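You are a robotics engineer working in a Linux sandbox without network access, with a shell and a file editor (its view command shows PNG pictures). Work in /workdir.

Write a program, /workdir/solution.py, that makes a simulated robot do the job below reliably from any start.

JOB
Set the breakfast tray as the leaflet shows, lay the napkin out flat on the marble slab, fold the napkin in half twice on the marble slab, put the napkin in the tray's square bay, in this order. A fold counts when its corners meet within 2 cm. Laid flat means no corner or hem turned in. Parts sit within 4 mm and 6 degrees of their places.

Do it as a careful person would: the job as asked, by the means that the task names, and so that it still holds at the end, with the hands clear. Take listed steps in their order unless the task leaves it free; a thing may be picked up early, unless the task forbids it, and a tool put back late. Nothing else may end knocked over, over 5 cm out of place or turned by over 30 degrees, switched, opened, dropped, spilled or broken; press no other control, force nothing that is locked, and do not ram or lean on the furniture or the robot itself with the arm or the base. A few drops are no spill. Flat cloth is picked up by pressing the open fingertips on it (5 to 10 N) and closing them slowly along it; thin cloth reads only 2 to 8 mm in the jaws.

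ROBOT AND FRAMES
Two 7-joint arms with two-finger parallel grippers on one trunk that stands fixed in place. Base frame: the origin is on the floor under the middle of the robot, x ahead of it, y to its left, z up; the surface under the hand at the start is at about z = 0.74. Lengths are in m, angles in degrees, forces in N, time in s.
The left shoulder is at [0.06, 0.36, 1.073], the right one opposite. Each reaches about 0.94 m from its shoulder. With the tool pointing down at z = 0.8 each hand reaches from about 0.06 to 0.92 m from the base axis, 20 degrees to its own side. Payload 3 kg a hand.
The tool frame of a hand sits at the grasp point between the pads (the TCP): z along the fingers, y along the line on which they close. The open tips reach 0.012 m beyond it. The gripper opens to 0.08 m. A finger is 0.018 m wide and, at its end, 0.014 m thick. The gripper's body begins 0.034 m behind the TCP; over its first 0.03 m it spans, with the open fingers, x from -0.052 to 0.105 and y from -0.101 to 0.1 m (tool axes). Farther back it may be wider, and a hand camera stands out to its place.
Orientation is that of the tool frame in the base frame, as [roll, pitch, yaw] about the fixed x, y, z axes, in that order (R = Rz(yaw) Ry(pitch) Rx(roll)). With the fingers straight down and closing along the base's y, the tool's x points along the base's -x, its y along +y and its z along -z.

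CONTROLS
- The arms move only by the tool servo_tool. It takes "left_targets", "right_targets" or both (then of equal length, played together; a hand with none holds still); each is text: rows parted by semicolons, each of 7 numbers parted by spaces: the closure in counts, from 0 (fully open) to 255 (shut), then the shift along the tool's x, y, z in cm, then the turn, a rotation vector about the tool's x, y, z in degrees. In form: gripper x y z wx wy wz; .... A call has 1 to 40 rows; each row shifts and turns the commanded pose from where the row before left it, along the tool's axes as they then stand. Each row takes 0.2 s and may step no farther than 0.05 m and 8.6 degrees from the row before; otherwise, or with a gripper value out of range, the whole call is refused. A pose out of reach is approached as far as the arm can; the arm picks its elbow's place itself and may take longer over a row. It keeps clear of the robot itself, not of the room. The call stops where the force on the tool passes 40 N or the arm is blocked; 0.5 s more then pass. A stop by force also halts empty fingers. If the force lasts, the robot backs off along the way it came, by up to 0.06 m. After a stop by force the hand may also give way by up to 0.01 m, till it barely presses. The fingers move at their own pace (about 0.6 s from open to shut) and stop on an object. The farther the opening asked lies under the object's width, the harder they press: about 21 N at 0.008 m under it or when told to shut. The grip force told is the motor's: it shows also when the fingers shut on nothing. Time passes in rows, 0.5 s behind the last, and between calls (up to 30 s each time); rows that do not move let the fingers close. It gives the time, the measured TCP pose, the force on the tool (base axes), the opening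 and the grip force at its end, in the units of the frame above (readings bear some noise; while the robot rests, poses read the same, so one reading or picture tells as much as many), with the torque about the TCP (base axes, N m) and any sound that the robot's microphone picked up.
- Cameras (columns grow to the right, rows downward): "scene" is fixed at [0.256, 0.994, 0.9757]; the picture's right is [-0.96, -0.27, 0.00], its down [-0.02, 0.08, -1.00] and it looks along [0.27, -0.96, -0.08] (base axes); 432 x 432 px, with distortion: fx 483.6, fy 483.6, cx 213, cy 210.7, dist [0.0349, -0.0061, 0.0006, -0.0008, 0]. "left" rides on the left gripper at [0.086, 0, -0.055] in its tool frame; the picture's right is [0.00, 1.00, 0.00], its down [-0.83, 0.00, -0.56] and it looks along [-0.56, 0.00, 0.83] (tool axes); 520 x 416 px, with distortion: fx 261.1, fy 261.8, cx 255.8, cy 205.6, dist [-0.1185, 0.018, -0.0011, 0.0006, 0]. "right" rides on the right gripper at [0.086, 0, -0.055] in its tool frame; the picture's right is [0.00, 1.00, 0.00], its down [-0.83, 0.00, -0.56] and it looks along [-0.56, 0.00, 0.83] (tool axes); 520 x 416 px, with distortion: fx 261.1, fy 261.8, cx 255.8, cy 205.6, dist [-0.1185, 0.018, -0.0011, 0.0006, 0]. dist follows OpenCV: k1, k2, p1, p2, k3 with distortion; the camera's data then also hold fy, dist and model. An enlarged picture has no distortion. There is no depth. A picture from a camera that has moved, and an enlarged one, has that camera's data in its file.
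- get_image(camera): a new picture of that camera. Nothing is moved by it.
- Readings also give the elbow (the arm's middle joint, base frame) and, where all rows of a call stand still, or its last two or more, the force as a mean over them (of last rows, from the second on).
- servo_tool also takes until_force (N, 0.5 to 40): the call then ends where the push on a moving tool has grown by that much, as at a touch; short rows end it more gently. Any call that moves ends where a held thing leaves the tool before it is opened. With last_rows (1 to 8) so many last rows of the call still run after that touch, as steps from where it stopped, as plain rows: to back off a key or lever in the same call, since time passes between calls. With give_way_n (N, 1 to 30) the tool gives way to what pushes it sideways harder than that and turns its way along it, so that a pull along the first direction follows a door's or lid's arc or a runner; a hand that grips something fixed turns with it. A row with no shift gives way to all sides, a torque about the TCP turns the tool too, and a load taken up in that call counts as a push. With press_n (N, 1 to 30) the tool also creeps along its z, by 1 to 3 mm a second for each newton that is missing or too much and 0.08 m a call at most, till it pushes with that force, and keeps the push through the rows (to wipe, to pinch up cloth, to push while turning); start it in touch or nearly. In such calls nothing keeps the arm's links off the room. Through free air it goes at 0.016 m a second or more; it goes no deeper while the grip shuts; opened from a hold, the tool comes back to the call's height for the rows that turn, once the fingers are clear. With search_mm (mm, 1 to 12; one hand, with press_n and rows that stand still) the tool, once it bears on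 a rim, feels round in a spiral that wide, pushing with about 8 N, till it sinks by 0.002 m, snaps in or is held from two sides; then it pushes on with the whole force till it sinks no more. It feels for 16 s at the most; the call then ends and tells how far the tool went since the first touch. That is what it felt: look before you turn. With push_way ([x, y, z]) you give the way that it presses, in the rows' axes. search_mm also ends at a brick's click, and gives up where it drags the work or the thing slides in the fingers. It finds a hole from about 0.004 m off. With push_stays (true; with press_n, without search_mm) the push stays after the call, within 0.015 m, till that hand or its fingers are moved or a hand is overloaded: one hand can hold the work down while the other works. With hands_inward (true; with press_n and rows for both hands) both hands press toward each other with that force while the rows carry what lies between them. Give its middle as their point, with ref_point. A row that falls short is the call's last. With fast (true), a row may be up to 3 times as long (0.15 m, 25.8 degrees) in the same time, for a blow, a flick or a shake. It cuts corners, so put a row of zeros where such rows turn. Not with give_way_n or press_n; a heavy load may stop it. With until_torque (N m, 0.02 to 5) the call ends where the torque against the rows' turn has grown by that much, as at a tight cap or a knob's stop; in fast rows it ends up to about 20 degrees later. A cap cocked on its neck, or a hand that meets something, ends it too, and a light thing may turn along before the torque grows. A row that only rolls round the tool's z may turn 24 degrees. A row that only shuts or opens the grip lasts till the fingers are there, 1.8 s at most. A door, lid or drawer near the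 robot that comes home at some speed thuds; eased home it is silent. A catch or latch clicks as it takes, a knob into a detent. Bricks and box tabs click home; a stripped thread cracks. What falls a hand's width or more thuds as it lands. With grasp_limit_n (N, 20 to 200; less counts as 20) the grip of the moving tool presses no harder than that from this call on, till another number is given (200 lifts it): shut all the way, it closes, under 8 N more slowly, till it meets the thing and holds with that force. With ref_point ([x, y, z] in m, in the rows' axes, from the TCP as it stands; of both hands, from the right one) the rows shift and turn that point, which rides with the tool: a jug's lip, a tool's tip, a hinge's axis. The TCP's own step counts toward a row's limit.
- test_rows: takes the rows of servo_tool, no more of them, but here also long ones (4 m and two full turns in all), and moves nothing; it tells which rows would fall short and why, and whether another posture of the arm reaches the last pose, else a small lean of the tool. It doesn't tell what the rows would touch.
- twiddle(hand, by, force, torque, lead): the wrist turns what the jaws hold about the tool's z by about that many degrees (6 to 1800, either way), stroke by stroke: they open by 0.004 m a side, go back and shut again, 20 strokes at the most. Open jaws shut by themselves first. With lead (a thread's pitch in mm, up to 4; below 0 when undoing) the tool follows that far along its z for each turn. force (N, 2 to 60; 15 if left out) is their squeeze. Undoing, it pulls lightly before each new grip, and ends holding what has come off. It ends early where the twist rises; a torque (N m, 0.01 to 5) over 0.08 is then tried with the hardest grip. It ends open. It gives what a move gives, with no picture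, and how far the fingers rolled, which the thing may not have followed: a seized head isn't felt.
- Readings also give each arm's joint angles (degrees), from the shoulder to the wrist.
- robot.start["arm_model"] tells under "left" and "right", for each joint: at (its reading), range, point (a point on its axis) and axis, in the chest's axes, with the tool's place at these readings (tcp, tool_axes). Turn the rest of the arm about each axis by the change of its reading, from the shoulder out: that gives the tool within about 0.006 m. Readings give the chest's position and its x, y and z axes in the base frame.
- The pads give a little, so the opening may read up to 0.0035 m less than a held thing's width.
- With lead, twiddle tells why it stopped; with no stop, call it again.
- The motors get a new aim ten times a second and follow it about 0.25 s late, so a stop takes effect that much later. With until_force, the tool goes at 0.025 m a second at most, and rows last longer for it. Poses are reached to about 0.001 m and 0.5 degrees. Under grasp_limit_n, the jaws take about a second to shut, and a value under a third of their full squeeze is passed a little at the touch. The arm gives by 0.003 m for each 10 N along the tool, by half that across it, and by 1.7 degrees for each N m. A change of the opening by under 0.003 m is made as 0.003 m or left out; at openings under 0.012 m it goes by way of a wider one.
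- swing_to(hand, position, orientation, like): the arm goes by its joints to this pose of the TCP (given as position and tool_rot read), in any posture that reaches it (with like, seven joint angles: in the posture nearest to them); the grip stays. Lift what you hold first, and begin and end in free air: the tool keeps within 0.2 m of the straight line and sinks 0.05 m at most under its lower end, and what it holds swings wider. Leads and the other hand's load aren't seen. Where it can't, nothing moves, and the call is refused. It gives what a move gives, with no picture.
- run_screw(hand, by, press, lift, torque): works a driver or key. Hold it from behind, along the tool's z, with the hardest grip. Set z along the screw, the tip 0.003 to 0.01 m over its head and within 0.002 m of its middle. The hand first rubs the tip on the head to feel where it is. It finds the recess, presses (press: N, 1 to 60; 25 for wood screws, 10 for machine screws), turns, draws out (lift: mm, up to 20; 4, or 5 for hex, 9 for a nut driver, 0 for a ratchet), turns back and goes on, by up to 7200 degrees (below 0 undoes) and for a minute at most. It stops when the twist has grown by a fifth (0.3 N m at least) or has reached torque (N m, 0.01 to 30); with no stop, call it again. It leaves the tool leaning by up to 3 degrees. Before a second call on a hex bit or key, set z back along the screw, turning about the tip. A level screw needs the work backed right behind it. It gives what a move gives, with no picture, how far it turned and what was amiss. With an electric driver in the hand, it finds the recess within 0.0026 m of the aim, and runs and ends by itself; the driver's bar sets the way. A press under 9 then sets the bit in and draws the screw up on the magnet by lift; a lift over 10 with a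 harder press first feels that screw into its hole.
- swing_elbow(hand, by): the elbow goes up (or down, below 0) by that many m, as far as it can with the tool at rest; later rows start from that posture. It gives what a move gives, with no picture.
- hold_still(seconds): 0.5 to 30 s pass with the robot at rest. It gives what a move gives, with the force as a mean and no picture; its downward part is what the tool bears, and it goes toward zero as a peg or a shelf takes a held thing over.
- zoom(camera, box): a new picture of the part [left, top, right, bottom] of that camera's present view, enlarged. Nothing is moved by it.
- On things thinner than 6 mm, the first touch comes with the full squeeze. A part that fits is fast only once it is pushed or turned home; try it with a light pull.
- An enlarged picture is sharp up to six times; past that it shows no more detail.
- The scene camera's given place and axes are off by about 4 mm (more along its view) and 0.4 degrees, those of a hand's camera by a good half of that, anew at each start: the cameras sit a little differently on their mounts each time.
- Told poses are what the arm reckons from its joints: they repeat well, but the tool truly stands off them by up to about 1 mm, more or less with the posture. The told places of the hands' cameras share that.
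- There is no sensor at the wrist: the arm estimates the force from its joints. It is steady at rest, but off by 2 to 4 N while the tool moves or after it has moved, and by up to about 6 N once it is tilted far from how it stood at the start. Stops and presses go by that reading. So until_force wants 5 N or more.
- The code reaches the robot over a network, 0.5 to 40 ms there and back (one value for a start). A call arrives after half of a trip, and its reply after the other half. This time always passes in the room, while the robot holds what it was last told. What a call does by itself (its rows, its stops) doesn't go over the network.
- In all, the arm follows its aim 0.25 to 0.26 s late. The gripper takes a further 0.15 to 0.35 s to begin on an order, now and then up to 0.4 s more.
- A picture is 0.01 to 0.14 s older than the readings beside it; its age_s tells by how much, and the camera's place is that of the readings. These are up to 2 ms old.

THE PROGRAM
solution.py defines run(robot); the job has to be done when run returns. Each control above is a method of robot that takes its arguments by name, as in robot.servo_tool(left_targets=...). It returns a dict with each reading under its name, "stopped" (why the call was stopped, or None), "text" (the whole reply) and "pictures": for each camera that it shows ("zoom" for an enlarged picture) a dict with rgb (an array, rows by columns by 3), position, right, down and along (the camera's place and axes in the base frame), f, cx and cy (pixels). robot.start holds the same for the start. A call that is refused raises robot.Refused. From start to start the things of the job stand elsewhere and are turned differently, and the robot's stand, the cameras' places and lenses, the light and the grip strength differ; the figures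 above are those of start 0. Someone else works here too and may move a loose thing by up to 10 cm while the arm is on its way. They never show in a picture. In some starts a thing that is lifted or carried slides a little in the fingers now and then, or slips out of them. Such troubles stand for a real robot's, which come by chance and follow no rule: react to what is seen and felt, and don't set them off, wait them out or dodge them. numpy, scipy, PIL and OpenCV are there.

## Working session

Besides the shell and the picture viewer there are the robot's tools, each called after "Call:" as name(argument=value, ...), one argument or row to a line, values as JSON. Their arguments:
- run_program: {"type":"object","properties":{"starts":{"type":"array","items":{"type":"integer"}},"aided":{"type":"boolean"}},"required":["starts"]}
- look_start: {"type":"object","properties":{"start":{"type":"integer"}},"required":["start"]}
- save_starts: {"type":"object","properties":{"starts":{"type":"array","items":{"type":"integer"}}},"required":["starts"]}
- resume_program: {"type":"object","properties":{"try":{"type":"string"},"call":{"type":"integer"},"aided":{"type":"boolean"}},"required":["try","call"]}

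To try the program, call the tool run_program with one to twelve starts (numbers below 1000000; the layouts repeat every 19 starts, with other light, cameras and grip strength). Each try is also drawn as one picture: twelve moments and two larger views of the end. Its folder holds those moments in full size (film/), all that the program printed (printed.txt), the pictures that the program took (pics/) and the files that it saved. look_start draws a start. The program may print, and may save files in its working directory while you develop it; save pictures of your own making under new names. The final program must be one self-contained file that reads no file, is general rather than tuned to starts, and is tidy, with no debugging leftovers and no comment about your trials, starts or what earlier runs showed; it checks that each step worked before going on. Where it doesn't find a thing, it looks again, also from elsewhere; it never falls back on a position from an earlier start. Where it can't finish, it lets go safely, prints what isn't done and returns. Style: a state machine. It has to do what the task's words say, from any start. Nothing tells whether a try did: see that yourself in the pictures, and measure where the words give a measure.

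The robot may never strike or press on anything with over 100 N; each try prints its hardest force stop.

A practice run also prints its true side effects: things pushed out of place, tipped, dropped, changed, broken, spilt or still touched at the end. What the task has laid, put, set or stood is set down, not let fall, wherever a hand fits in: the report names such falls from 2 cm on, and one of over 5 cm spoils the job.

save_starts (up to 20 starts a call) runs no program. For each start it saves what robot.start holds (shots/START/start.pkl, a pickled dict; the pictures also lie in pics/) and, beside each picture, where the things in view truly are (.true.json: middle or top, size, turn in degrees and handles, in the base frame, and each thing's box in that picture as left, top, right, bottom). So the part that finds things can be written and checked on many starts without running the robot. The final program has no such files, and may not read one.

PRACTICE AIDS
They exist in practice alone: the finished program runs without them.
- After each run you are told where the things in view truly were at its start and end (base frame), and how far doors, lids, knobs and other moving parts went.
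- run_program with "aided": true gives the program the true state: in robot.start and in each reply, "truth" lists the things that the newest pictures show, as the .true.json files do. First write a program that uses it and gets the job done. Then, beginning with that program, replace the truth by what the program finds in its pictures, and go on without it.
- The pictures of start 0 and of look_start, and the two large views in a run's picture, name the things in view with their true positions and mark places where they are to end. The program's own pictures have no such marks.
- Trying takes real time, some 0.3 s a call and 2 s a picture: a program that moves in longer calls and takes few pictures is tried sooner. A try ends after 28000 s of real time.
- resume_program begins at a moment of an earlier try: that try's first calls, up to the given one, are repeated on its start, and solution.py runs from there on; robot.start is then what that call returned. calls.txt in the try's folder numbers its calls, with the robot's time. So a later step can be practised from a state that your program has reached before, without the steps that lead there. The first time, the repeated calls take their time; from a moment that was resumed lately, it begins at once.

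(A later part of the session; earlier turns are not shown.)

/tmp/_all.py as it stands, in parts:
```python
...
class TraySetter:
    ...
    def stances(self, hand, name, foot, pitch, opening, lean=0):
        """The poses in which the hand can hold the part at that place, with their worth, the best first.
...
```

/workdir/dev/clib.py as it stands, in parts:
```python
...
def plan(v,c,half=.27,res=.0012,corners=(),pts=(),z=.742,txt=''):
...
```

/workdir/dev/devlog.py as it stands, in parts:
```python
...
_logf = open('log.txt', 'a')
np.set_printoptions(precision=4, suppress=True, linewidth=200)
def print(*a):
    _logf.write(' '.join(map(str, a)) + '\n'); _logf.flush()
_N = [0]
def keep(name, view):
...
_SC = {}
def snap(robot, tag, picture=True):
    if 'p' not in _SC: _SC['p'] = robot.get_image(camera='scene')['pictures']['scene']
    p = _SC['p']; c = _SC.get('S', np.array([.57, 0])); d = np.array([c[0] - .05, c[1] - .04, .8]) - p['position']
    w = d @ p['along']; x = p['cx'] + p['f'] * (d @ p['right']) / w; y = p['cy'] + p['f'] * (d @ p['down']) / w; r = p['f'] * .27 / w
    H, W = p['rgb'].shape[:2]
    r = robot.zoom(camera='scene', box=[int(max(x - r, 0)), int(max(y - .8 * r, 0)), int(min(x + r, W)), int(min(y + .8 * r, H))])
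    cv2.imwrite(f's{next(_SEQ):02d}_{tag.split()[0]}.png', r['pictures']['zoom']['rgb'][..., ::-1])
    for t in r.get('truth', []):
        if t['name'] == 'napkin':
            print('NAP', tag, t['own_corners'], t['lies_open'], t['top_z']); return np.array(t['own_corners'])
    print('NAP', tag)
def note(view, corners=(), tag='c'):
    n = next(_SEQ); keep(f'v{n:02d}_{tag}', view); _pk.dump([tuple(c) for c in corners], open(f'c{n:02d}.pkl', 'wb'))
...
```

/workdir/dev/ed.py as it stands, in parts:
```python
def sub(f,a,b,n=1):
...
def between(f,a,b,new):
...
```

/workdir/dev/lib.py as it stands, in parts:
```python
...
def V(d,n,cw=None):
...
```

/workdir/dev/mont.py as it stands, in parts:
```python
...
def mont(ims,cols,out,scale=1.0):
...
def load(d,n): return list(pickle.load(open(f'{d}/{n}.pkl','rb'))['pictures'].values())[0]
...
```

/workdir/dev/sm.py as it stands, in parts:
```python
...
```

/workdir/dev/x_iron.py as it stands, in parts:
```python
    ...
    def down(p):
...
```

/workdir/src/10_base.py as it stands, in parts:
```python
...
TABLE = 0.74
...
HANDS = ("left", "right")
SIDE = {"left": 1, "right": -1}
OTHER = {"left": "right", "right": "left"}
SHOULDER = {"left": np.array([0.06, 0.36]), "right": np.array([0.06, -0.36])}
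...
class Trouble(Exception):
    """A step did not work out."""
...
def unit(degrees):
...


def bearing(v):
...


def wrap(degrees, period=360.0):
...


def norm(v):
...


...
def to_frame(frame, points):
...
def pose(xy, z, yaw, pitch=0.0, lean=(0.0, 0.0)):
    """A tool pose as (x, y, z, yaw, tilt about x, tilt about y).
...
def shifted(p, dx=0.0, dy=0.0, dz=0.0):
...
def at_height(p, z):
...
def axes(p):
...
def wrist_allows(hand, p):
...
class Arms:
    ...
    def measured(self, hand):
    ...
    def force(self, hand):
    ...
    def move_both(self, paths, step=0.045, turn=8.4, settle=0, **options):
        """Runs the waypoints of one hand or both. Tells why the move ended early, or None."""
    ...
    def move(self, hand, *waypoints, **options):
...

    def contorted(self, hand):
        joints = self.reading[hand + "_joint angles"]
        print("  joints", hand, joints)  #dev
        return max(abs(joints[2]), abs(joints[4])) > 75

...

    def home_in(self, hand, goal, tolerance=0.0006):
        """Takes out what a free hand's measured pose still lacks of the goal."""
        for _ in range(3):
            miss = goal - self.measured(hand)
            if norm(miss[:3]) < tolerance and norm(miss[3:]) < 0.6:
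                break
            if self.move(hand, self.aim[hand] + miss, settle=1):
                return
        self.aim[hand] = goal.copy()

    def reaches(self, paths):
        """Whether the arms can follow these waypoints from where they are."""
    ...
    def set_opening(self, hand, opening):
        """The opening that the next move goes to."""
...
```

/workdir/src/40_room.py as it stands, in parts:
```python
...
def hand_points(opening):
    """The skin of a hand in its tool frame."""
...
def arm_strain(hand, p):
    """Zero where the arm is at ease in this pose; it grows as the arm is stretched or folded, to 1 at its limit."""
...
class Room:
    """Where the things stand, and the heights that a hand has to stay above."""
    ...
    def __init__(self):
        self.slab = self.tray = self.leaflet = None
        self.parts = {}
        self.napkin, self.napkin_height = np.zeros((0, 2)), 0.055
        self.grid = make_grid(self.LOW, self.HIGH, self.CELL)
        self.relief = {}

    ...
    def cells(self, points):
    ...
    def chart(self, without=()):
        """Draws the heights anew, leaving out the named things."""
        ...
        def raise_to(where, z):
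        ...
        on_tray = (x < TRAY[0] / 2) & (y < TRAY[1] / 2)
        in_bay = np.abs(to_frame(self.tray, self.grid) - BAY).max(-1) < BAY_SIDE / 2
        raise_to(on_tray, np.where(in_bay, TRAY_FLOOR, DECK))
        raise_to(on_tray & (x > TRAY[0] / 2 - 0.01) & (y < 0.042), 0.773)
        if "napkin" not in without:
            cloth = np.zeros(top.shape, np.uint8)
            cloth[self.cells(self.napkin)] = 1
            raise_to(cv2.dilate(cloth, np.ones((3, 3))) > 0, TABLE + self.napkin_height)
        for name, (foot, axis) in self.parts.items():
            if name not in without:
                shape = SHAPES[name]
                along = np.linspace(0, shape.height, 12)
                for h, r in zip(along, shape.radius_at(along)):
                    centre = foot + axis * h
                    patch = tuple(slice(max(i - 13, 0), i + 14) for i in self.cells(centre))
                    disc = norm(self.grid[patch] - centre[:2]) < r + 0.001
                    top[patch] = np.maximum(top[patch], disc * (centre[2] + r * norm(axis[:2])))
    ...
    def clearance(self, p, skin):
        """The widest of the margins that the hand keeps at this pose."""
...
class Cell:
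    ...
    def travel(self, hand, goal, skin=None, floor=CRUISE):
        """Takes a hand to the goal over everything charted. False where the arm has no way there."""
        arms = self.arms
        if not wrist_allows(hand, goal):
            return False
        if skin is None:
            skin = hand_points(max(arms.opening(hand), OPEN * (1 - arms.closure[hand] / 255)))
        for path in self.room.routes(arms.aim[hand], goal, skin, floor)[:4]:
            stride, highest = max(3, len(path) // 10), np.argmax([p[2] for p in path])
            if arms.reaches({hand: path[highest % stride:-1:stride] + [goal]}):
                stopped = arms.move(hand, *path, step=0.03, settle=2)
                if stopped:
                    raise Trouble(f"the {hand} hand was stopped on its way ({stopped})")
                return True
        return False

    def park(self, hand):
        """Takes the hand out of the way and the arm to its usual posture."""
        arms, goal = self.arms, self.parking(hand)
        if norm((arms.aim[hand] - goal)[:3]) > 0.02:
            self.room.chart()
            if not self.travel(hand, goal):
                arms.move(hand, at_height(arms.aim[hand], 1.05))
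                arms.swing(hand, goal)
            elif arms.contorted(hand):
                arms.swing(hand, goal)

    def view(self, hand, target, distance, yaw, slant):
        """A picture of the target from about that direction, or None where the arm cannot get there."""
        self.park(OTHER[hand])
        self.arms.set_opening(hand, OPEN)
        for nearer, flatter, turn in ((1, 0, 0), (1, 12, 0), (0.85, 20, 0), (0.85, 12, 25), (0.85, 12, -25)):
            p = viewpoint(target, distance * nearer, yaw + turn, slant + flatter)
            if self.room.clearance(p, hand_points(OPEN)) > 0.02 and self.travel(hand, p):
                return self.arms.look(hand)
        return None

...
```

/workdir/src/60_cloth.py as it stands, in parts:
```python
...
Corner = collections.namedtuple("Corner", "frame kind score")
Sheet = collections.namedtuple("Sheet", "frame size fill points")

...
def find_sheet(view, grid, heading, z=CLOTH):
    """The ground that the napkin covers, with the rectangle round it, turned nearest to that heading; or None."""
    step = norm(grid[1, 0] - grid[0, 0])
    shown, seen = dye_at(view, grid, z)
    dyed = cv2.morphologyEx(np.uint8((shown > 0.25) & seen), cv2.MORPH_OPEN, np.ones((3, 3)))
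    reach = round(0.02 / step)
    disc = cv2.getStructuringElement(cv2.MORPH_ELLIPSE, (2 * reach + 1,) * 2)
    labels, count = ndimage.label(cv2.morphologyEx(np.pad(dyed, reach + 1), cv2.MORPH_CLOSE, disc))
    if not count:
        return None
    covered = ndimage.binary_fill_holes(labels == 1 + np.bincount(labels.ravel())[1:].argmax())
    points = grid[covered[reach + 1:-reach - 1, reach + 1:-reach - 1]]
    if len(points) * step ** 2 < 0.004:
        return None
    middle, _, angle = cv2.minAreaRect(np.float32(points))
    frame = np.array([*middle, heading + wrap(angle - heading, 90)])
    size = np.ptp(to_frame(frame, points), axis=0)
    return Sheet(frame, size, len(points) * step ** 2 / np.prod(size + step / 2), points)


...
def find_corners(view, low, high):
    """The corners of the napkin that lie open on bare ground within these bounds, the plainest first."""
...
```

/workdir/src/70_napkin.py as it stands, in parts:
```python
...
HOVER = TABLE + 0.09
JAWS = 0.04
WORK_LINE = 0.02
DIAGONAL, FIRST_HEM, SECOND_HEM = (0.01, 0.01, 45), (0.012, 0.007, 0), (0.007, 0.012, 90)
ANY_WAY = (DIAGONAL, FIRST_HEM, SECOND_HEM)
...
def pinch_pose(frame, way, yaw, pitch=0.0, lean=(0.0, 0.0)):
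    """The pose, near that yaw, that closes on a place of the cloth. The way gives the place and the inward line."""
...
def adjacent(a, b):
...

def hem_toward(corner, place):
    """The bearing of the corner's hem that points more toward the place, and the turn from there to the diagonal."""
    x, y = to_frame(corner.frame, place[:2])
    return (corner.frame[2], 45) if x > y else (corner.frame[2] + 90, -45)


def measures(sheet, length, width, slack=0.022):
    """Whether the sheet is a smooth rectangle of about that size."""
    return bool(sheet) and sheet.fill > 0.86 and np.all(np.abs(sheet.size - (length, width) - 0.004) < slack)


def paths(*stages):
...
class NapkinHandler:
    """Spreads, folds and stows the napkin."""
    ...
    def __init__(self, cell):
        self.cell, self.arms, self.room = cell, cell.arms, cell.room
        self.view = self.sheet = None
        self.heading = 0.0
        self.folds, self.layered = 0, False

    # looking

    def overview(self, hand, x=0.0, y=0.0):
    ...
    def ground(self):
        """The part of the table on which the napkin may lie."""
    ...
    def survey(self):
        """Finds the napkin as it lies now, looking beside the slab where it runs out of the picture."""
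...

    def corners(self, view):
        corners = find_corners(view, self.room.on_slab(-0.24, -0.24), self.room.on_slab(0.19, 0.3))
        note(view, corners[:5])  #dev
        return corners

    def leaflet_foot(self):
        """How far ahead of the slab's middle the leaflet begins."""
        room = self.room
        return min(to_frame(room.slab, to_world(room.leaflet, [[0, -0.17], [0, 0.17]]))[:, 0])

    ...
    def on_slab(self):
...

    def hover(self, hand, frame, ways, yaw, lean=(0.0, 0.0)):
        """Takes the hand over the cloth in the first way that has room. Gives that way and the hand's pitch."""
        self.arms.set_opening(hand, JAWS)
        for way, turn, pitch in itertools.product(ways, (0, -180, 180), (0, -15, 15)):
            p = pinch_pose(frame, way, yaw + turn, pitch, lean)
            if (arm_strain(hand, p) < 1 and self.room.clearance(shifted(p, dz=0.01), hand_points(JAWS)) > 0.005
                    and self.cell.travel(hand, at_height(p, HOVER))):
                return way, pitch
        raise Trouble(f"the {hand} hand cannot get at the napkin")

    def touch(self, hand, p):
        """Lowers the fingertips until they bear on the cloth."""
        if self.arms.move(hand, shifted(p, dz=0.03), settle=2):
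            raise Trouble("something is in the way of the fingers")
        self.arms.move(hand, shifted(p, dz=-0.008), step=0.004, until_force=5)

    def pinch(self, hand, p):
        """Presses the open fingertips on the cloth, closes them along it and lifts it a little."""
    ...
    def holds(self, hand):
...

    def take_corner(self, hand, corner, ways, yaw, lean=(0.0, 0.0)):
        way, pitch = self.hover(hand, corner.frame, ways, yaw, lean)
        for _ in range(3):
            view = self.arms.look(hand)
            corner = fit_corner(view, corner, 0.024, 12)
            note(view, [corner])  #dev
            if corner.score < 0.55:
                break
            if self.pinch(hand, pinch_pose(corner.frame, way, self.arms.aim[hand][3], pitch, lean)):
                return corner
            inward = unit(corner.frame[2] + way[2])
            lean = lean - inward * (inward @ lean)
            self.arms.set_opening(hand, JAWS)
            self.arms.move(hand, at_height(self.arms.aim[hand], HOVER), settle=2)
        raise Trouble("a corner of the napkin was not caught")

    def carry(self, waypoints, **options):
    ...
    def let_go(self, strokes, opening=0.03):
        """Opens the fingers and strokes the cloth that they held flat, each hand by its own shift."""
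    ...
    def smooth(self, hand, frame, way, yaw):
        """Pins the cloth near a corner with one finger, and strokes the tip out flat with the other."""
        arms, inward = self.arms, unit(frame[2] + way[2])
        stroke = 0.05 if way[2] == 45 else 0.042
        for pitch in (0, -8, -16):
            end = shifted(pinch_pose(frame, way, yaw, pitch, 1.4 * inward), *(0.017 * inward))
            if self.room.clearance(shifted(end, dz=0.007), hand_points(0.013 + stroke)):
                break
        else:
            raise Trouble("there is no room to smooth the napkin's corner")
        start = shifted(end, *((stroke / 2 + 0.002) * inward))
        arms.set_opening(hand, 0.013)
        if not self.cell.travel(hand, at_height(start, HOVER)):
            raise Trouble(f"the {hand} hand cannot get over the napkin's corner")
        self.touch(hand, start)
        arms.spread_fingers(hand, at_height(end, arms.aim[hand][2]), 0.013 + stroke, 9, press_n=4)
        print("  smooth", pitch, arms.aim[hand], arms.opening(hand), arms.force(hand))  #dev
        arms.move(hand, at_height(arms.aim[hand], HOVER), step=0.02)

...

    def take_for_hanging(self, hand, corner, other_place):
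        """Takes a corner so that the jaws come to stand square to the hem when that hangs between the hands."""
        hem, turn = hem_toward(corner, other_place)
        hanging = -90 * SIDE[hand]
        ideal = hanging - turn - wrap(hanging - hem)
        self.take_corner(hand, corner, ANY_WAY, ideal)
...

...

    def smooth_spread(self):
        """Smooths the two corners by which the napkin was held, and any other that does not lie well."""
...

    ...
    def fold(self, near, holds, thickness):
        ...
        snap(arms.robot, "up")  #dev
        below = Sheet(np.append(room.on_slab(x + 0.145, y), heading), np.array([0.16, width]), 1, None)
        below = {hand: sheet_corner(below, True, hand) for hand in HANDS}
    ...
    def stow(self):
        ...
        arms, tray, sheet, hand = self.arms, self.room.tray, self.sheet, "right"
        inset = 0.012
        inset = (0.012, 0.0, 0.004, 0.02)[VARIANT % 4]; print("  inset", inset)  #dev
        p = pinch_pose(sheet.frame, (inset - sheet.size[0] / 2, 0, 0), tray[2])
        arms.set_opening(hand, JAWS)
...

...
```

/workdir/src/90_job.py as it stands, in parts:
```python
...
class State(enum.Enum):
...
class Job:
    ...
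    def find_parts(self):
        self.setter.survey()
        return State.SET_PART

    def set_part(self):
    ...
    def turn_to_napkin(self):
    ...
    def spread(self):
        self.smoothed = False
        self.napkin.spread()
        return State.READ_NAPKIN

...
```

View /workdir/view/a.png

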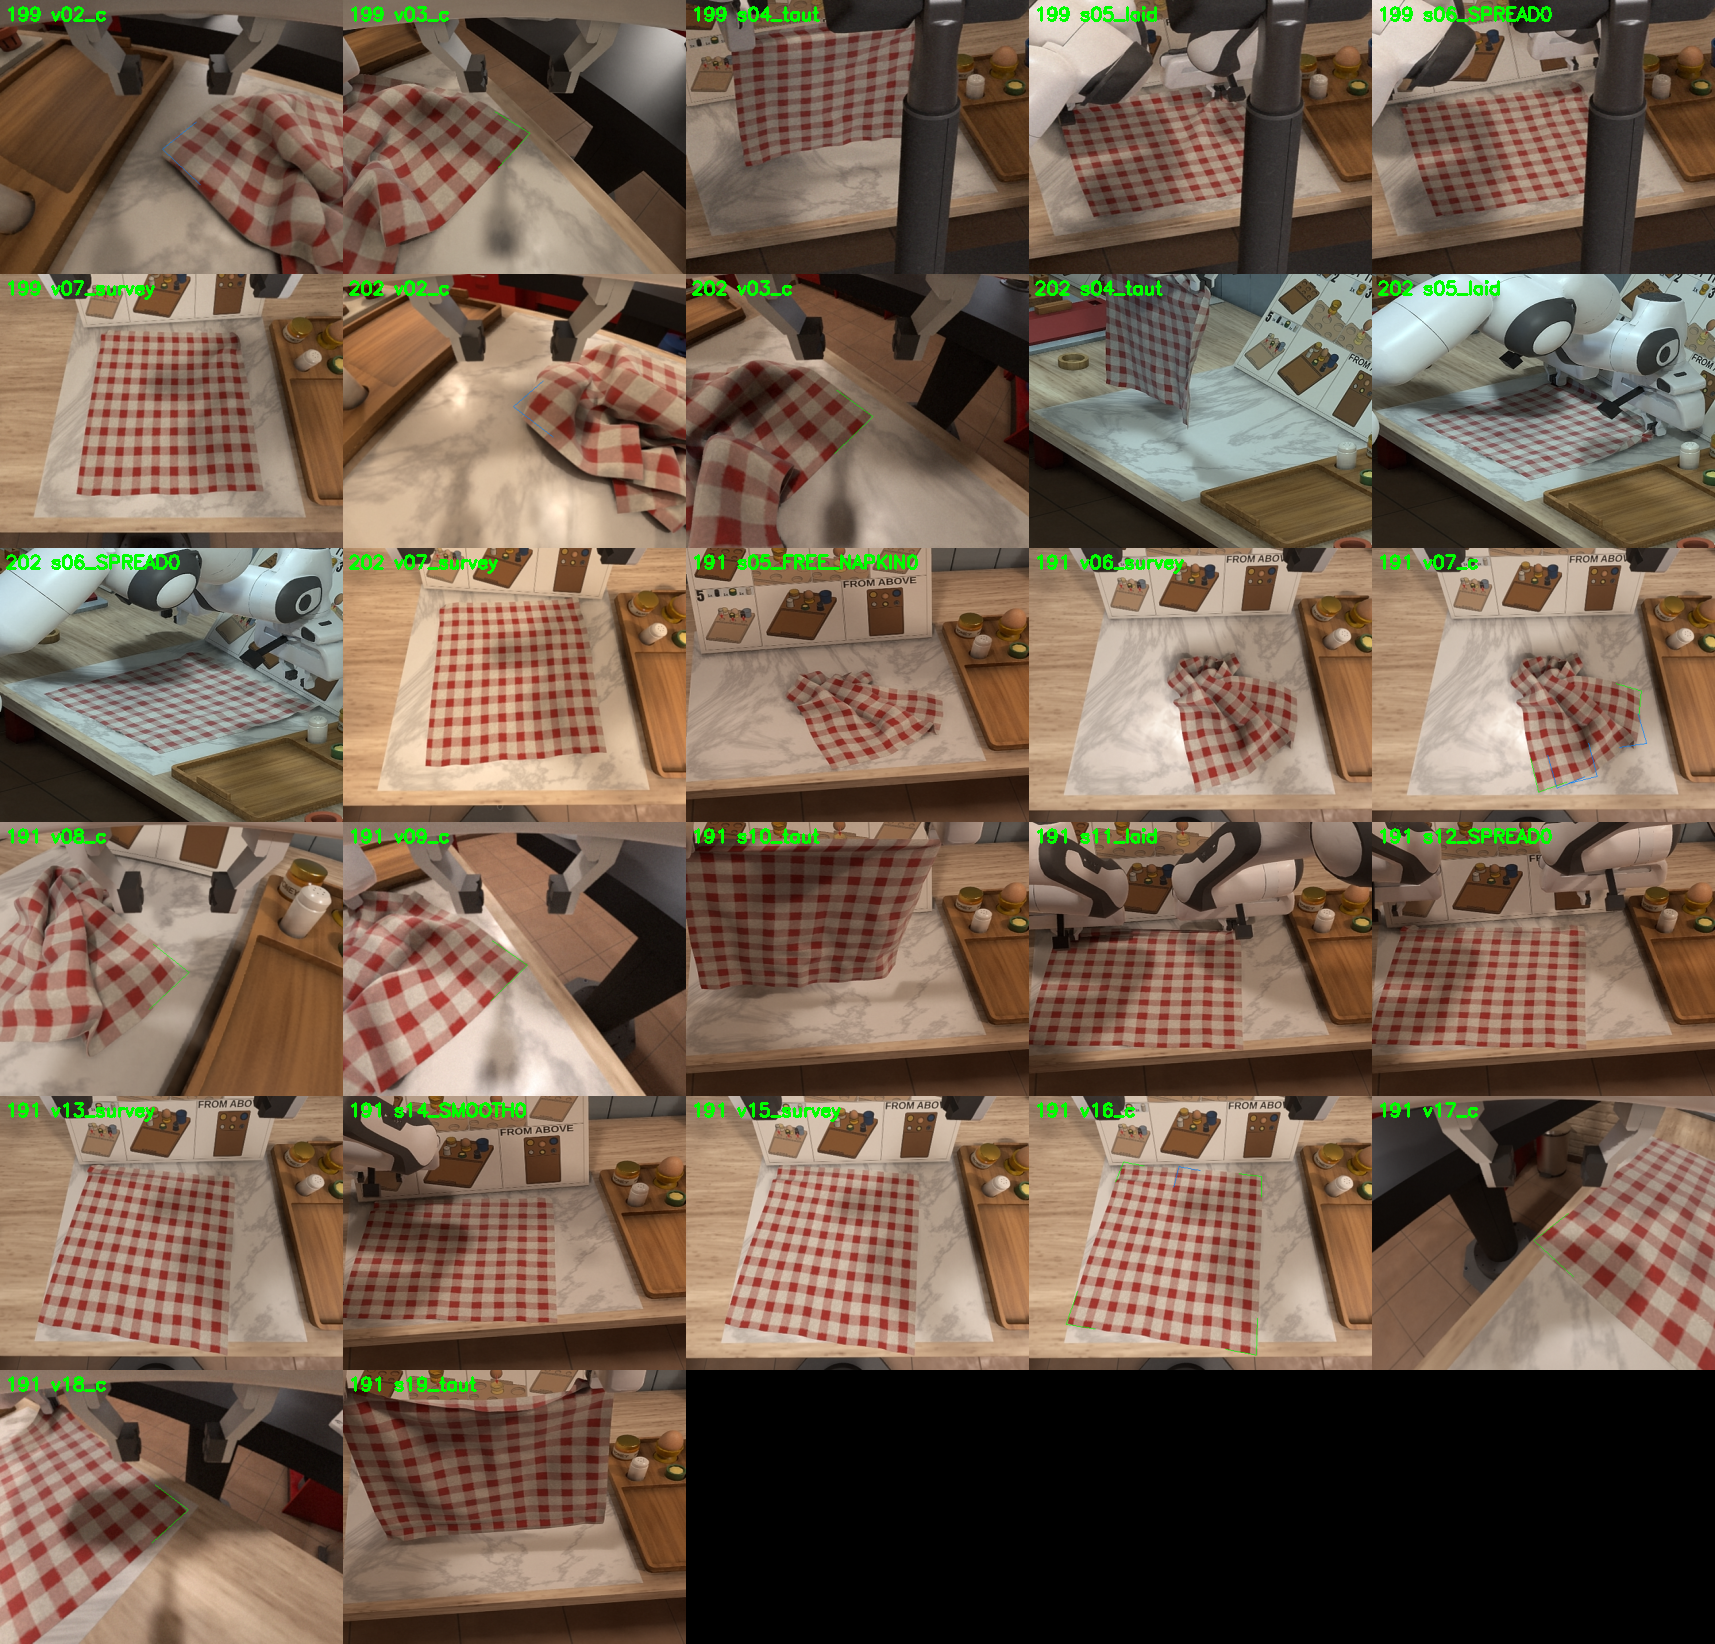

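```bash
cd /workdir && grep -n -A14 "def stretch\|def lay_down\|def hang" old/src_1620/70_napkin.py | head -70; grep -h -i "stretch\|taut" runs/019*/log.txt runs/020*/log.txt | cut -c1-260 | head; for d in runs/042*; do python3 - $d <<'E'
import sys,re,numpy as np
l=[x for x in open(sys.argv[1]+'/log.txt') if x.startswith('slab')][-1]
a=[np.array(x.split(),float) for x in re.findall(r'\[([^\]]*)\]',l)]
print(sys.argv[1][-3:],a[0][:2],'leaflet',np.round(a[2][:2]-a[0][:2],3),round(a[2][2],1))
E
done
```

```text
147:    def stretch(self):
148-        """Lifts the two held corners and draws the hem between them taut. Gives half its length."""
149-        arms = self.arms
150-        raised = {hand: at_height(arms.aim[hand], TABLE + 0.14) for hand in HANDS}
151-        self.carry(self.paths(raised, self.abreast(-0.1, 0.38, 0.11)), step=0.03, settle=2)
152-        arms.move_both(self.paths(self.abreast(-0.1, 0.38, 0.17)), step=0.006, until_force=5)
153-        span = norm(arms.measured("left")[:3] - arms.measured("right")[:3])
154-        snap(arms.robot, "taut %.3f" % span)  #dev
155-        return span / 2 - 0.004
156-
157:    def lay_down(self, half):
158-        """Draws the hanging napkin over the table's edge and along the slab."""
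159-        room = self.room
160-        foot = min(to_frame(room.slab, to_world(room.leaflet, [[0, -0.2], [0, 0.2]]))[:, 0])
161-        end, y = min(0.125, foot - 0.022), 0.02
162-        self.carry(self.paths(self.abreast(-0.24, 0.35, half, y=y), self.abreast(-0.24, 0.25, half, y=y),
163-                              self.abreast(-0.05, 0.07, half, -45, y=y), self.abreast(end - 0.04, 0.035, half, 0, -15, y)), step=0.025)
164-        self.carry(self.paths(self.abreast(end, 0.016, half, 0, -15, y)), step=0.01, settle=1)
165-        snap(self.arms.robot, "laid")  #dev
166-        self.let_go({hand: (0, 0.035 * SIDE[hand]) for hand in HANDS})
NAP taut 0.297 [[0.521, 0.098, 0.804], [0.574, -0.201, 0.798], [0.545, -0.212, 1.109], [0.544, 0.084, 1.106]] 0.07 1.112
NAP taut 0.294 [[0.434, 0.109, 0.807], [0.46, -0.201, 0.795], [0.445, -0.211, 1.11], [0.444, 0.078, 1.106]] 0.09 1.113
190 [ 0.4971 -0.0604] leaflet [0.146 0.005] -4.1
191 [ 0.5904 -0.0631] leaflet [ 0.131 -0.002] 1.6
192 [ 0.544  -0.0595] leaflet [0.185 0.002] 1.0
193 [ 0.5957 -0.0206] leaflet [0.165 0.018] -1.0
194 [0.5397 0.0864] leaflet [0.145 0.007] -3.1
199 [ 0.4908 -0.0632] leaflet [ 0.172 -0.009] 3.9
200 [0.5932 0.0429] leaflet [0.19 0.  ] -0.8
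201 [ 0.5424 -0.1103] leaflet [0.194 0.079] -0.9
202 [ 0.6464 -0.0584] leaflet [0.176 0.004] -3.2
203 [ 0.5443 -0.0742] leaflet [0.174 0.02 ] 1.1
207 [ 0.5932 -0.01  ] leaflet [0.17  0.001] 7.6
208 [0.594  0.0373] leaflet [0.141 0.022] -3.1
```

```bash
cd /workdir && cat dev/ed.py dev/build.py; grep "was stopped on its way (stopped" runs/042_start203/log.txt | cut -c130-600; grep -h "was not carried (stopped" runs/042_start194/log.txt | cut -c1-400; grep -B12 "was not carried (stopped" runs/042_start194/log.txt | cut -c1-160 | head -12; cp -r src old/src_1800
```

```text
def sub(f,a,b,n=1):
    f='/workdir/src/'+f
    s=open(f).read(); assert a in s,(f,a); open(f,'w').write(s.replace(a,b,n))
def between(f,a,b,new):
    f='/workdir/src/'+f
    s=open(f).read(); i=s.index(a); j=s.index(b,i) if b else len(s); open(f,'w').write(s[:i]+new+s[j:])
import glob,sys,re
parts=[open(f).read().rstrip()+'\n' for f in sorted(glob.glob('/workdir/src/*.py'))]
src='\n\n'.join(parts)
if 'final' in sys.argv:
    src=''.join(l for l in src.splitlines(True) if not l.rstrip().endswith('#dev'))
else:
    for extra in sys.argv[1:]: src+='\n\n'+open(extra).read()
    src+='\n\n'+open('/workdir/dev/devlog.py').read()
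compile(src,'solution.py','exec')
open('/workdir/solution.py','w').write(src)
print(len(src.splitlines()),'lines')
l passed its limit at 54 N (the readings are from after the stop) (hand on the other arm); the commanded pose is now the measured one).
Trouble while laying the napkin flat: the napkin was not carried (stopped in row 6 (left hand): the held thing left the tool; the commanded pose is now the measured one).
  PINCH right [  0.5241  -0.0563   0.752  170.868   -0.       0.    ] 0.7527 0.002
    width 0.002
  carry (array([ 0.4857, -0.1117,  0.7997, 45.1   ]), 0.002) 
NAP drawn [[0.502, 0.139, 0.741], [0.487, -0.109, 0.787], [0.476, 0.139, 0.741], [0.455, 0.257, 0.741]] 0.53 0.797
  v12 10 0.75 (0.388 0.179 310) 11 0.73 (0.357 0.091 318) 00 0.72 (0.472 0.286 221) 10 0.67 (0.620 0.133 134) 00 0.67 (0.360 0.063 322)
  v13 11 0.69 (0.368 0.065 318)
  PINCH left [  0.3817   0.066    0.752  -87.216  -14.9823  -0.7286] 0.7562 0.0018
    width 0.0018
  twist left -0.08399999999997476
  carry (array([  0.4412,   0.2385,   1.1236, -90.4008]), 0.0018) (array([ 0.444 , -0.0221,  1.1212, 89.6986]), 0.002) 
NAP taut [[0.402, 0.075, 0.867], [0.444, -0.02, 1.109], [0.414, 0.162, 1.011], [0.478, 0.272, 0.906]] 0.15 1.124
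  carry (array([  0.3234,   0.2542,   1.0929, -89.5019]), 0.0) (array([ 0.3245, -0.0459,  1.0934, 90.2987]), 0.002) stopped in row 6 (left hand): the held thing
```

```bash
cd /workdir && cat > /tmp/e1.py <<'E'
import sys; sys.path.insert(0,'/workdir/dev')
from ed import *
# ---- cloth
sub('60_cloth.py','Sheet = collections.namedtuple("Sheet", "frame size fill points")','Sheet = collections.namedtuple("Sheet", "frame size fill points rim", defaults=(1, None, None))')
sub('60_cloth.py','''    points = grid[covered[reach + 1:-reach - 1, reach + 1:-reach - 1]]
    if len(points) * step ** 2 < 0.004:
        return None
''','''    covered = covered[reach + 1:-reach - 1, reach + 1:-reach - 1]
    points = grid[covered]
    if len(points) * step ** 2 < 0.004:
        return None
    rim = max(cv2.findContours(np.uint8(covered), cv2.RETR_EXTERNAL, cv2.CHAIN_APPROX_NONE)[0], key=len)[::6, 0]
''')
sub('60_cloth.py','np.prod(size + step / 2), points)','np.prod(size + step / 2), points, grid[rim[:, 1], rim[:, 0]])')
open('/workdir/src/60_cloth.py','a').write('''

def find_grips(view, sheet):
    """The places to take the napkin by: its open corners, and places on its rim, scored by how like a corner they are."""
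    corners = find_corners(view, sheet.points.min(0) - 0.02, sheet.points.max(0) + 0.02)
    grips = [corner for corner in corners if corner.score > 0.9]
    around = [sheet.points[norm(sheet.points - place) < 0.045] for place in sheet.rim]
    usual = np.percentile([len(points) for points in around], 70)
    for place, points in zip(sheet.rim, around):
        likeness = max([0.5] + [c.score - norm(c.frame[:2] - place) for c in corners if norm(c.frame[:2] - place) < 0.03])
        if all(norm(grip.frame[:2] - place) > 0.04 for grip in grips if grip.kind):
            inward = bearing(points.mean(0) - place)
            grips.append(Corner(np.append(place - 0.005 * unit(inward), inward - 45), None,
                                likeness - 0.75 * max(len(points) / usual - 0.6, 0)))
    return sorted(grips, key=lambda grip: -grip.score)
''')
# ---- arms
between('10_base.py','    def contorted(self, hand):','    def home_in(','''    def twist(self, hand):
        """How far the upper arm or the forearm is rolled out of the arm's upright plane."""
        return np.abs(self.reading[hand + "_joint angles"])[[2, 4]].max()

    def raise_elbow(self, hand):
        if self.twist(hand) > 25:
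            print("  elbow", hand, self.reading[hand + "_joint angles"], self.reading["clock"], end=" ")  #dev
            with contextlib.suppress(self.robot.Refused):
                self.reading = self.robot.swing_elbow(hand=hand, by=0.2)
            print("->", self.reading[hand + "_joint angles"], self.reading["clock"], np.round((self.measured(hand) - self.aim[hand]) * [1000, 1000, 1000, 1, 1, 1], 1))  #dev

    def swing(self, hand, goal):
        """Goes to the goal by the joints, into the posture with the elbow upright."""
        rot = Rotation.from_matrix(axes(goal)).as_euler("xyz", degrees=True)
        aside = float(bearing(goal[:2] - SHOULDER[hand]))
        try:
            self.reading = self.robot.swing_to(hand=hand, position=goal[:3].tolist(), orientation=rot.tolist(),
                                               like=[-aside, -20, 0, 140, 0, 60, float(goal[3]) - aside])
        except self.robot.Refused as refusal:
            raise Trouble(f"the {hand} arm finds no way back") from refusal
        self.aim[hand] = goal.copy()
        self.aim[hand] = self.measured(hand)
        print("  SWING", hand, self.aim[hand], self.reading[hand + "_joint angles"])  #dev

''')
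sub('40_room.py','''({stopped})")
                return True''','''({stopped})")
                arms.raise_elbow(hand)
                return True''')
sub('40_room.py','elif arms.contorted(hand):','elif arms.twist(hand) > 30:')
sub('40_room.py','''        self.grid = make_grid''','''        self.busy_hand = np.zeros((0, 3))
        self.grid = make_grid''')
sub('40_room.py','''        for name, (foot, axis) in self.parts.items():''','''        hand = np.zeros_like(top)
        np.maximum.at(hand, self.cells(self.busy_hand), self.busy_hand[:, 2])
        raise_to(True, cv2.morphologyEx(hand, cv2.MORPH_CLOSE, np.ones((9, 9))))
        for name, (foot, axis) in self.parts.items():''')
sub('40_room.py','''    def view(self, hand, target''','''    @contextlib.contextmanager
    def keeping_off(self, hand):
        """Charts that hand for as long as the other one works beside it."""
        p = self.arms.aim[hand]
        self.room.busy_hand = p[:3] + hand_points(0) @ axes(p).T
        self.room.chart()
        try:
            yield
        finally:
            self.room.busy_hand = np.zeros((0, 3))
            self.room.chart()

    def view(self, hand, target''')
# ---- napkin
N='70_napkin.py'
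between(N,'    def corners(self, view):','    def leaflet_foot(','')
sub(N,'        self.folds, self.layered = 0, False\n\n    # looking','        self.folds, self.layered = 0, False\n        self.missed = []\n\n    # looking')
between(N,'    def hover(self','    def touch(','''    def stances(self, hand, frame, ways, yaw, lean=(0.0, 0.0)):
        """The ways, pitches and poses in which the hand has room to pinch there, with both fingers on the table."""
        for way, turn, pitch in itertools.product(ways, (0, -180, 180), (0, -15, 15)):
            p = pinch_pose(frame, way, yaw + turn, pitch, lean)
            nearest = to_frame(self.room.slab, p[:2])[0] - JAWS / 2 * abs(unit(p[3])[1])
            if (nearest > TABLE_EDGE and wrist_allows(hand, p) and arm_strain(hand, p) < 1
                    and self.room.clearance(shifted(p, dz=0.01), hand_points(JAWS)) > 0.005):
                yield way, pitch, p

    def hover(self, hand, frame, ways, yaw, lean=(0.0, 0.0)):
        """Takes the hand over the cloth in the first way that has room. Gives that way and the hand's pitch."""
        self.arms.set_opening(hand, JAWS)
        for way, pitch, p in self.stances(hand, frame, ways, yaw, lean):
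            if self.cell.travel(hand, at_height(p, HOVER)) and self.arms.reaches({hand: [p]}):
                return way, pitch
        raise Trouble(f"the {hand} hand cannot get at the napkin")

''')
sub(N,'JAWS = 0.04\n','JAWS = 0.04\nTABLE_EDGE = -0.222\n')
between(N,'    def take_for_hanging(','    def smooth_spread(','''    def take_rim(self, hand, grip, yaw):
        """Takes the napkin by a place on its rim, and deeper in where the fingers come up empty."""
        way, pitch = self.hover(hand, grip.frame, ANY_WAY, yaw)
        for depth in (0.0, 0.008, 0.016):
            if self.pinch(hand, pinch_pose(grip.frame, np.add(way, (depth, depth, 0)), self.arms.aim[hand][3], pitch)):
                return
            self.rise(hand)
        raise Trouble("the rim of the napkin was not caught")

    def take(self, hand, grip, yaw):
        self.missed.append(grip.frame[:2])
        print("  take", hand, grip)  #dev
        if grip.kind:
            self.take_corner(hand, grip, ANY_WAY, yaw)
        else:
            self.take_rim(hand, grip, yaw)
        print("  twist", hand, self.arms.aim[hand][3] - yaw)  #dev

    def best_pair(self, grips):
        """The grips for both hands that are most like the two ends of one hem, or None."""
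        middle, options = self.sheet.points.mean(0), []
        for left, right in itertools.permutations(grips, 2):
            across = (left.frame - right.frame)[:2]
            if 0.2 < norm(across) < 0.335 and (not (left.kind and right.kind) or adjacent(left, right)):
                aside = abs((middle - left.frame[:2]) @ unit(bearing(across) + 90))
                worth = left.score + right.score + 10 * min(aside, 0.05) + norm(across) - 5 * max(0.03 - across[1], 0)
                options.append((worth, {"left": left, "right": right}))
        for worth, pair in sorted(options, key=lambda option: -option[0])[:200]:
            if all(any(self.stances(hand, grip.frame, ANY_WAY, hanging_yaw(hand, pair))) for hand, grip in pair.items()):
                print("  pair", round(worth, 2))  #dev
                return pair
        return None

    def draw_out(self, hand):
        """Lifts the napkin by what the hand holds of it, and lays it out toward the hand's own side."""
        arms, s = self.arms, SIDE[hand]
        places = ((-0.15, -0.1, 0.42), (-0.1, -0.02, 0.26), (0.0, 0.11, 0.08), (0.03, 0.15, 0.05), (0.03, 0.15, 0.02))
        path = [pose(self.room.on_slab(x, WORK_LINE + s * y), TABLE + z, -45 * s) for x, y, z in places]
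        self.carry({hand: [at_height(arms.aim[hand], max(arms.aim[hand][2], TABLE + 0.2)), *path]}, step=0.03, settle=2)
        self.let_go({hand: (0.01, 0.02 * s)})
        self.missed.clear()

    def shake_out(self, grips):
        """Takes the napkin by the best grip alone and draws it out."""
        for grip in grips:
            hand = "left" if grip.frame[1] > self.room.slab[1] - 0.03 else "right"
            if any(self.stances(hand, grip.frame, ANY_WAY, -90 * SIDE[hand])):
                self.cell.park(OTHER[hand])
                self.take(hand, grip, -90 * SIDE[hand])
                return self.draw_out(hand)
        raise Trouble("no hand can get at the napkin")

    def spread(self, one_handed):
        """Takes the napkin by the two likeliest corners of a hem, stretches it between them and lays it down."""
        grips = [grip for grip in find_grips(self.view, self.sheet) if all(norm(grip.frame[:2] - place) > 0.03 for place in self.missed)]
        self.folds, self.heading = 0, self.room.slab[2]
        pair = None if one_handed else self.best_pair(grips)
        note(self.view, pair.values() if pair else grips[:1], "pair")  #dev
        if not pair:
            return self.shake_out(grips)
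        first, second = sorted(HANDS, key=lambda hand: pair[hand].score)
        self.cell.park(second)
        self.take(first, pair[first], hanging_yaw(first, pair))
        with self.cell.keeping_off(first):
            self.take(second, pair[second], hanging_yaw(second, pair))
        half = self.stretch()
        if half < 0.195:
            return self.lay_down(half)
        self.release(first)
        self.draw_out(second)

    def abreast(self, x, z, half, yaw=-90, lean=0):
        """The poses of both hands, side by side over the slab; the yaw is the left one's."""
        line = WORK_LINE + max(half - 0.145, 0)
        return {hand: pose(self.room.on_slab(x, line + SIDE[hand] * half), TABLE + z, SIDE[hand] * yaw, 0, (lean, 0))
                for hand in HANDS}

    def stretch(self):
        """Hangs the napkin between the hands and draws it taut. Gives half of the span."""
        arms = self.arms
        half = min(norm((arms.aim["left"] - arms.aim["right"])[:2]) / 2, 0.12)
        raised = {hand: at_height(arms.aim[hand], TABLE + 0.14) for hand in HANDS}
        self.carry(paths(raised, self.abreast(-0.1, 0.36, half)), step=0.03, settle=2)
        for hand in HANDS:
            arms.raise_elbow(hand)
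        arms.move_both(paths(self.abreast(-0.1, 0.36, 0.2)), step=0.006, until_force=5)
        half = norm((arms.measured("left") - arms.measured("right"))[:2]) / 2
        print("  half", half, arms.force("left"), arms.force("right"))  #dev
        snap(arms.robot, "taut")  #dev
        if not all(self.holds(hand) for hand in HANDS):
            raise Trouble("the napkin slipped")
        return half

    def lay_down(self, half):
        """Lets the hanging napkin down beyond the table's edge, and draws it over that and along the slab."""
        half -= 0.005
        end = min(0.12, self.leaflet_foot() - 0.035)
        for back, lean in ((-0.28, 12), (-0.26, 12), (-0.24, 0)):
            way = paths(self.abreast(back, 0.36, half, lean=lean), self.abreast(back, 0.2, half, lean=lean),
                        self.abreast(-0.2, 0.15, half), self.abreast(-0.05, 0.06, half, -45), self.abreast(end - 0.04, 0.035, half, 0))
            if self.arms.reaches(way):
                break
        print("  back", back)  #dev
        self.carry(way, step=0.025)
        self.carry(paths(self.abreast(end, 0.017, half, 0)), step=0.01, settle=1)
        self.let_go({hand: (0, 0.04 * SIDE[hand]) for hand in HANDS})
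        self.missed.clear()

''')
between(N,'def hem_toward(','def measures(','''def hanging_yaw(hand, pair):
    """The yaw at which to take that hand's corner for the jaws to come square to the hem as it hangs between the hands."""
    frame = pair[hand].frame
    x, y = to_frame(frame, pair[OTHER[hand]].frame[:2])
    hem, turn = (frame[2], 45) if x > y else (frame[2] + 90, -45)
    return -90 * SIDE[hand] - turn - wrap(-90 * SIDE[hand] - hem)


''')
sub(N,'''            self.arms.set_opening(hand, JAWS)
            self.arms.move(hand, at_height(self.arms.aim[hand], HOVER), settle=2)
''','''            self.rise(hand)
''')
sub(N,'''    def take_corner(self''','''    def rise(self, hand):
        """Opens the fingers and takes them off the cloth."""
        arms = self.arms
        arms.set_opening(hand, JAWS)
        arms.move(hand, arms.aim[hand], at_height(arms.aim[hand], max(arms.aim[hand][2], HOVER)), settle=2)

    def release(self, hand):
        self.arms.grip([hand], JAWS, JAWS)
        self.rise(hand)
        with self.cell.keeping_off(OTHER[hand]):
            self.cell.park(hand)

    def take_corner(self''')
between(N,'        arms = self.arms\n        holding =',None,'''        first, second = sorted(HANDS, key=self.holds)
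        self.release(first)
        if self.holds(second):
            self.folds = 0
            self.draw_out(second)
        self.release(second)
''')
sub(N,'Sheet(np.append(room.on_slab(x + 0.145, y), heading), np.array([0.16, width]), 1, None)','Sheet(np.append(room.on_slab(x + 0.145, y), heading), np.array([0.16, width]))')
sub(N,'''        else:
            raise Trouble("there is no room to smooth the napkin's corner")
''','''        else:
            print("  NOROOM")  #dev
            return
''')
sub(N,'''        inset = 0.012
        inset = (0.012, 0.0, 0.004, 0.02)[VARIANT % 4]; print("  inset", inset)  #dev
''','''        inset = 0.006
''')
J='90_job.py'
sub(J,'self.napkin.spread()','self.napkin.spread(one_handed=self.visits[State.SPREAD] % 4 == 0)')
sub(J,'''        self.setter.survey()
''','''        self.setter.survey()
        if NO_TRAY: self.setter.check_tray = lambda: 0; return self.turn_to_napkin()  #dev
''')
E
python3 /tmp/e1.py && python3 - <<'E'
s=open('/workdir/dev/devlog.py').read()
s=s.replace("def print(*a):\n    _logf.write(' '.join(map(str, a)) + '\\n')","NO_TRAY = globals().get('NO_TRAY', False)\ndef print(*a, end='\\n'):\n    _logf.write(' '.join(map(str, a)) + end)")
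s=s.replace("""    for t in r.get('truth', []):
""","""    for t in r.get('truth', []):
        if 'tray' in t['name'] and 'centre' in t:
            if norm(np.subtract(_SC.setdefault('tray', t['centre']), t['centre'])) > .0015: print('TRAYMOVED', tag, _SC['tray'], t['centre']); _SC['tray'] = t['centre']
    for t in r.get('truth', []):
""")
open('/workdir/dev/devlog.py','w').write(s)
open('/workdir/dev/notray.py','w').write('NO_TRAY = True\n')
E
sed -i "s/|SKIP|/|SKIP|TRAYMOVED|/" dev/sm.py
python3 - <<'E'
import json
j=json.load(open('/workdir/shots/0/pics/000_scene.true.json')); j=j if isinstance(j,list) else j['things']
for t in j: print(t['name'], [k for k in t if k!='name'])
E
cat > dev/t_grips.py <<'E'
import sys; sys.path.insert(0,'/workdir/dev')
from clib import *
import re,types
ims=[]
for a in sys.argv[1:]:
  dd,g=a.split(':')
  for d in sorted(glob.glob('/workdir/runs/'+dd+'*')):
    l=[x for x in open(d+'/log.txt') if x.startswith('slab')][-1]
    A=[np.array(x.split(),float) for x in re.findall(r'\[([^\]]*)\]',l)]
    room=Room(); room.slab,room.tray,room.leaflet=A; room.chart()
    n=NapkinHandler(types.SimpleNamespace(arms=None,room=room))
    for f in sorted(glob.glob(f'{d}/{g}')):
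        v=V(d,os.path.basename(f)[:-4]); n.view=v; n.sheet=find_sheet(v,n.ground(),0)
        t=time.time(); gr=find_grips(v,n.sheet); pair=n.best_pair(gr); 
        cs=[c._replace(kind=c.kind or (9,9)) for c in (pair.values() if pair else gr[:1])]
        ims.append(cv2.resize(plan(v,room.slab,.26,.0014,cs,txt=d[-3:]+' '+os.path.basename(f)[:3]+' %.1fs'%(time.time()-t)),None,fx=.9,fy=.9))
mont(ims,6,'/workdir/view/a.png')
E
python3 dev/t_grips.py '042_:v00_survey*' '042_start190:v[0-6][1-9]_survey*' '042_start203:v[0-3][1-9]_survey*' >/dev/null
```

```text
blue coffee beaker ['centre', 'size', 'yaw', 'tilt', 'foot_top_z', 'box']
small honey pot ['centre', 'size', 'yaw', 'tilt', 'foot_top_z', 'box']
yellow egg cup ['centre', 'size', 'yaw', 'tilt', 'foot_top_z', 'box']
boiled egg ['centre', 'size', 'yaw', 'tilt', 'foot_top_z', 'box']
salt shaker ['centre', 'size', 'yaw', 'tilt', 'foot_top_z', 'box']
pepper shaker ['centre', 'size', 'yaw', 'tilt', 'foot_top_z', 'box']
green butter pot ['centre', 'size', 'yaw', 'tilt', 'foot_top_z', 'box']
napkin ['centre', 'corners', 'top_z', 'own_corners', 'lies_open', 'box']
marble slab ['top', 'size', 'yaw']
tray's square bay ['top', 'size', 'yaw']
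wooden egg rest ['centre', 'size', 'yaw', 'tilt', 'foot_top_z', 'box']
red feeder roof ['centre', 'size', 'yaw', 'tilt', 'foot_top_z', 'box']
breakfast leaflet ['centre', 'size', 'yaw', 'tilt', 'foot_top_z', 'box']
fat ball ['centre', 'size', 'yaw', 'tilt', 'foot_top_z', 'box']
breakfast tray ['centre', 'size', 'yaw', 'tilt', 'foot_top_z', 'box']
fat ball ['centre', 'size', 'yaw', 'tilt', 'foot_top_z', 'box']
```

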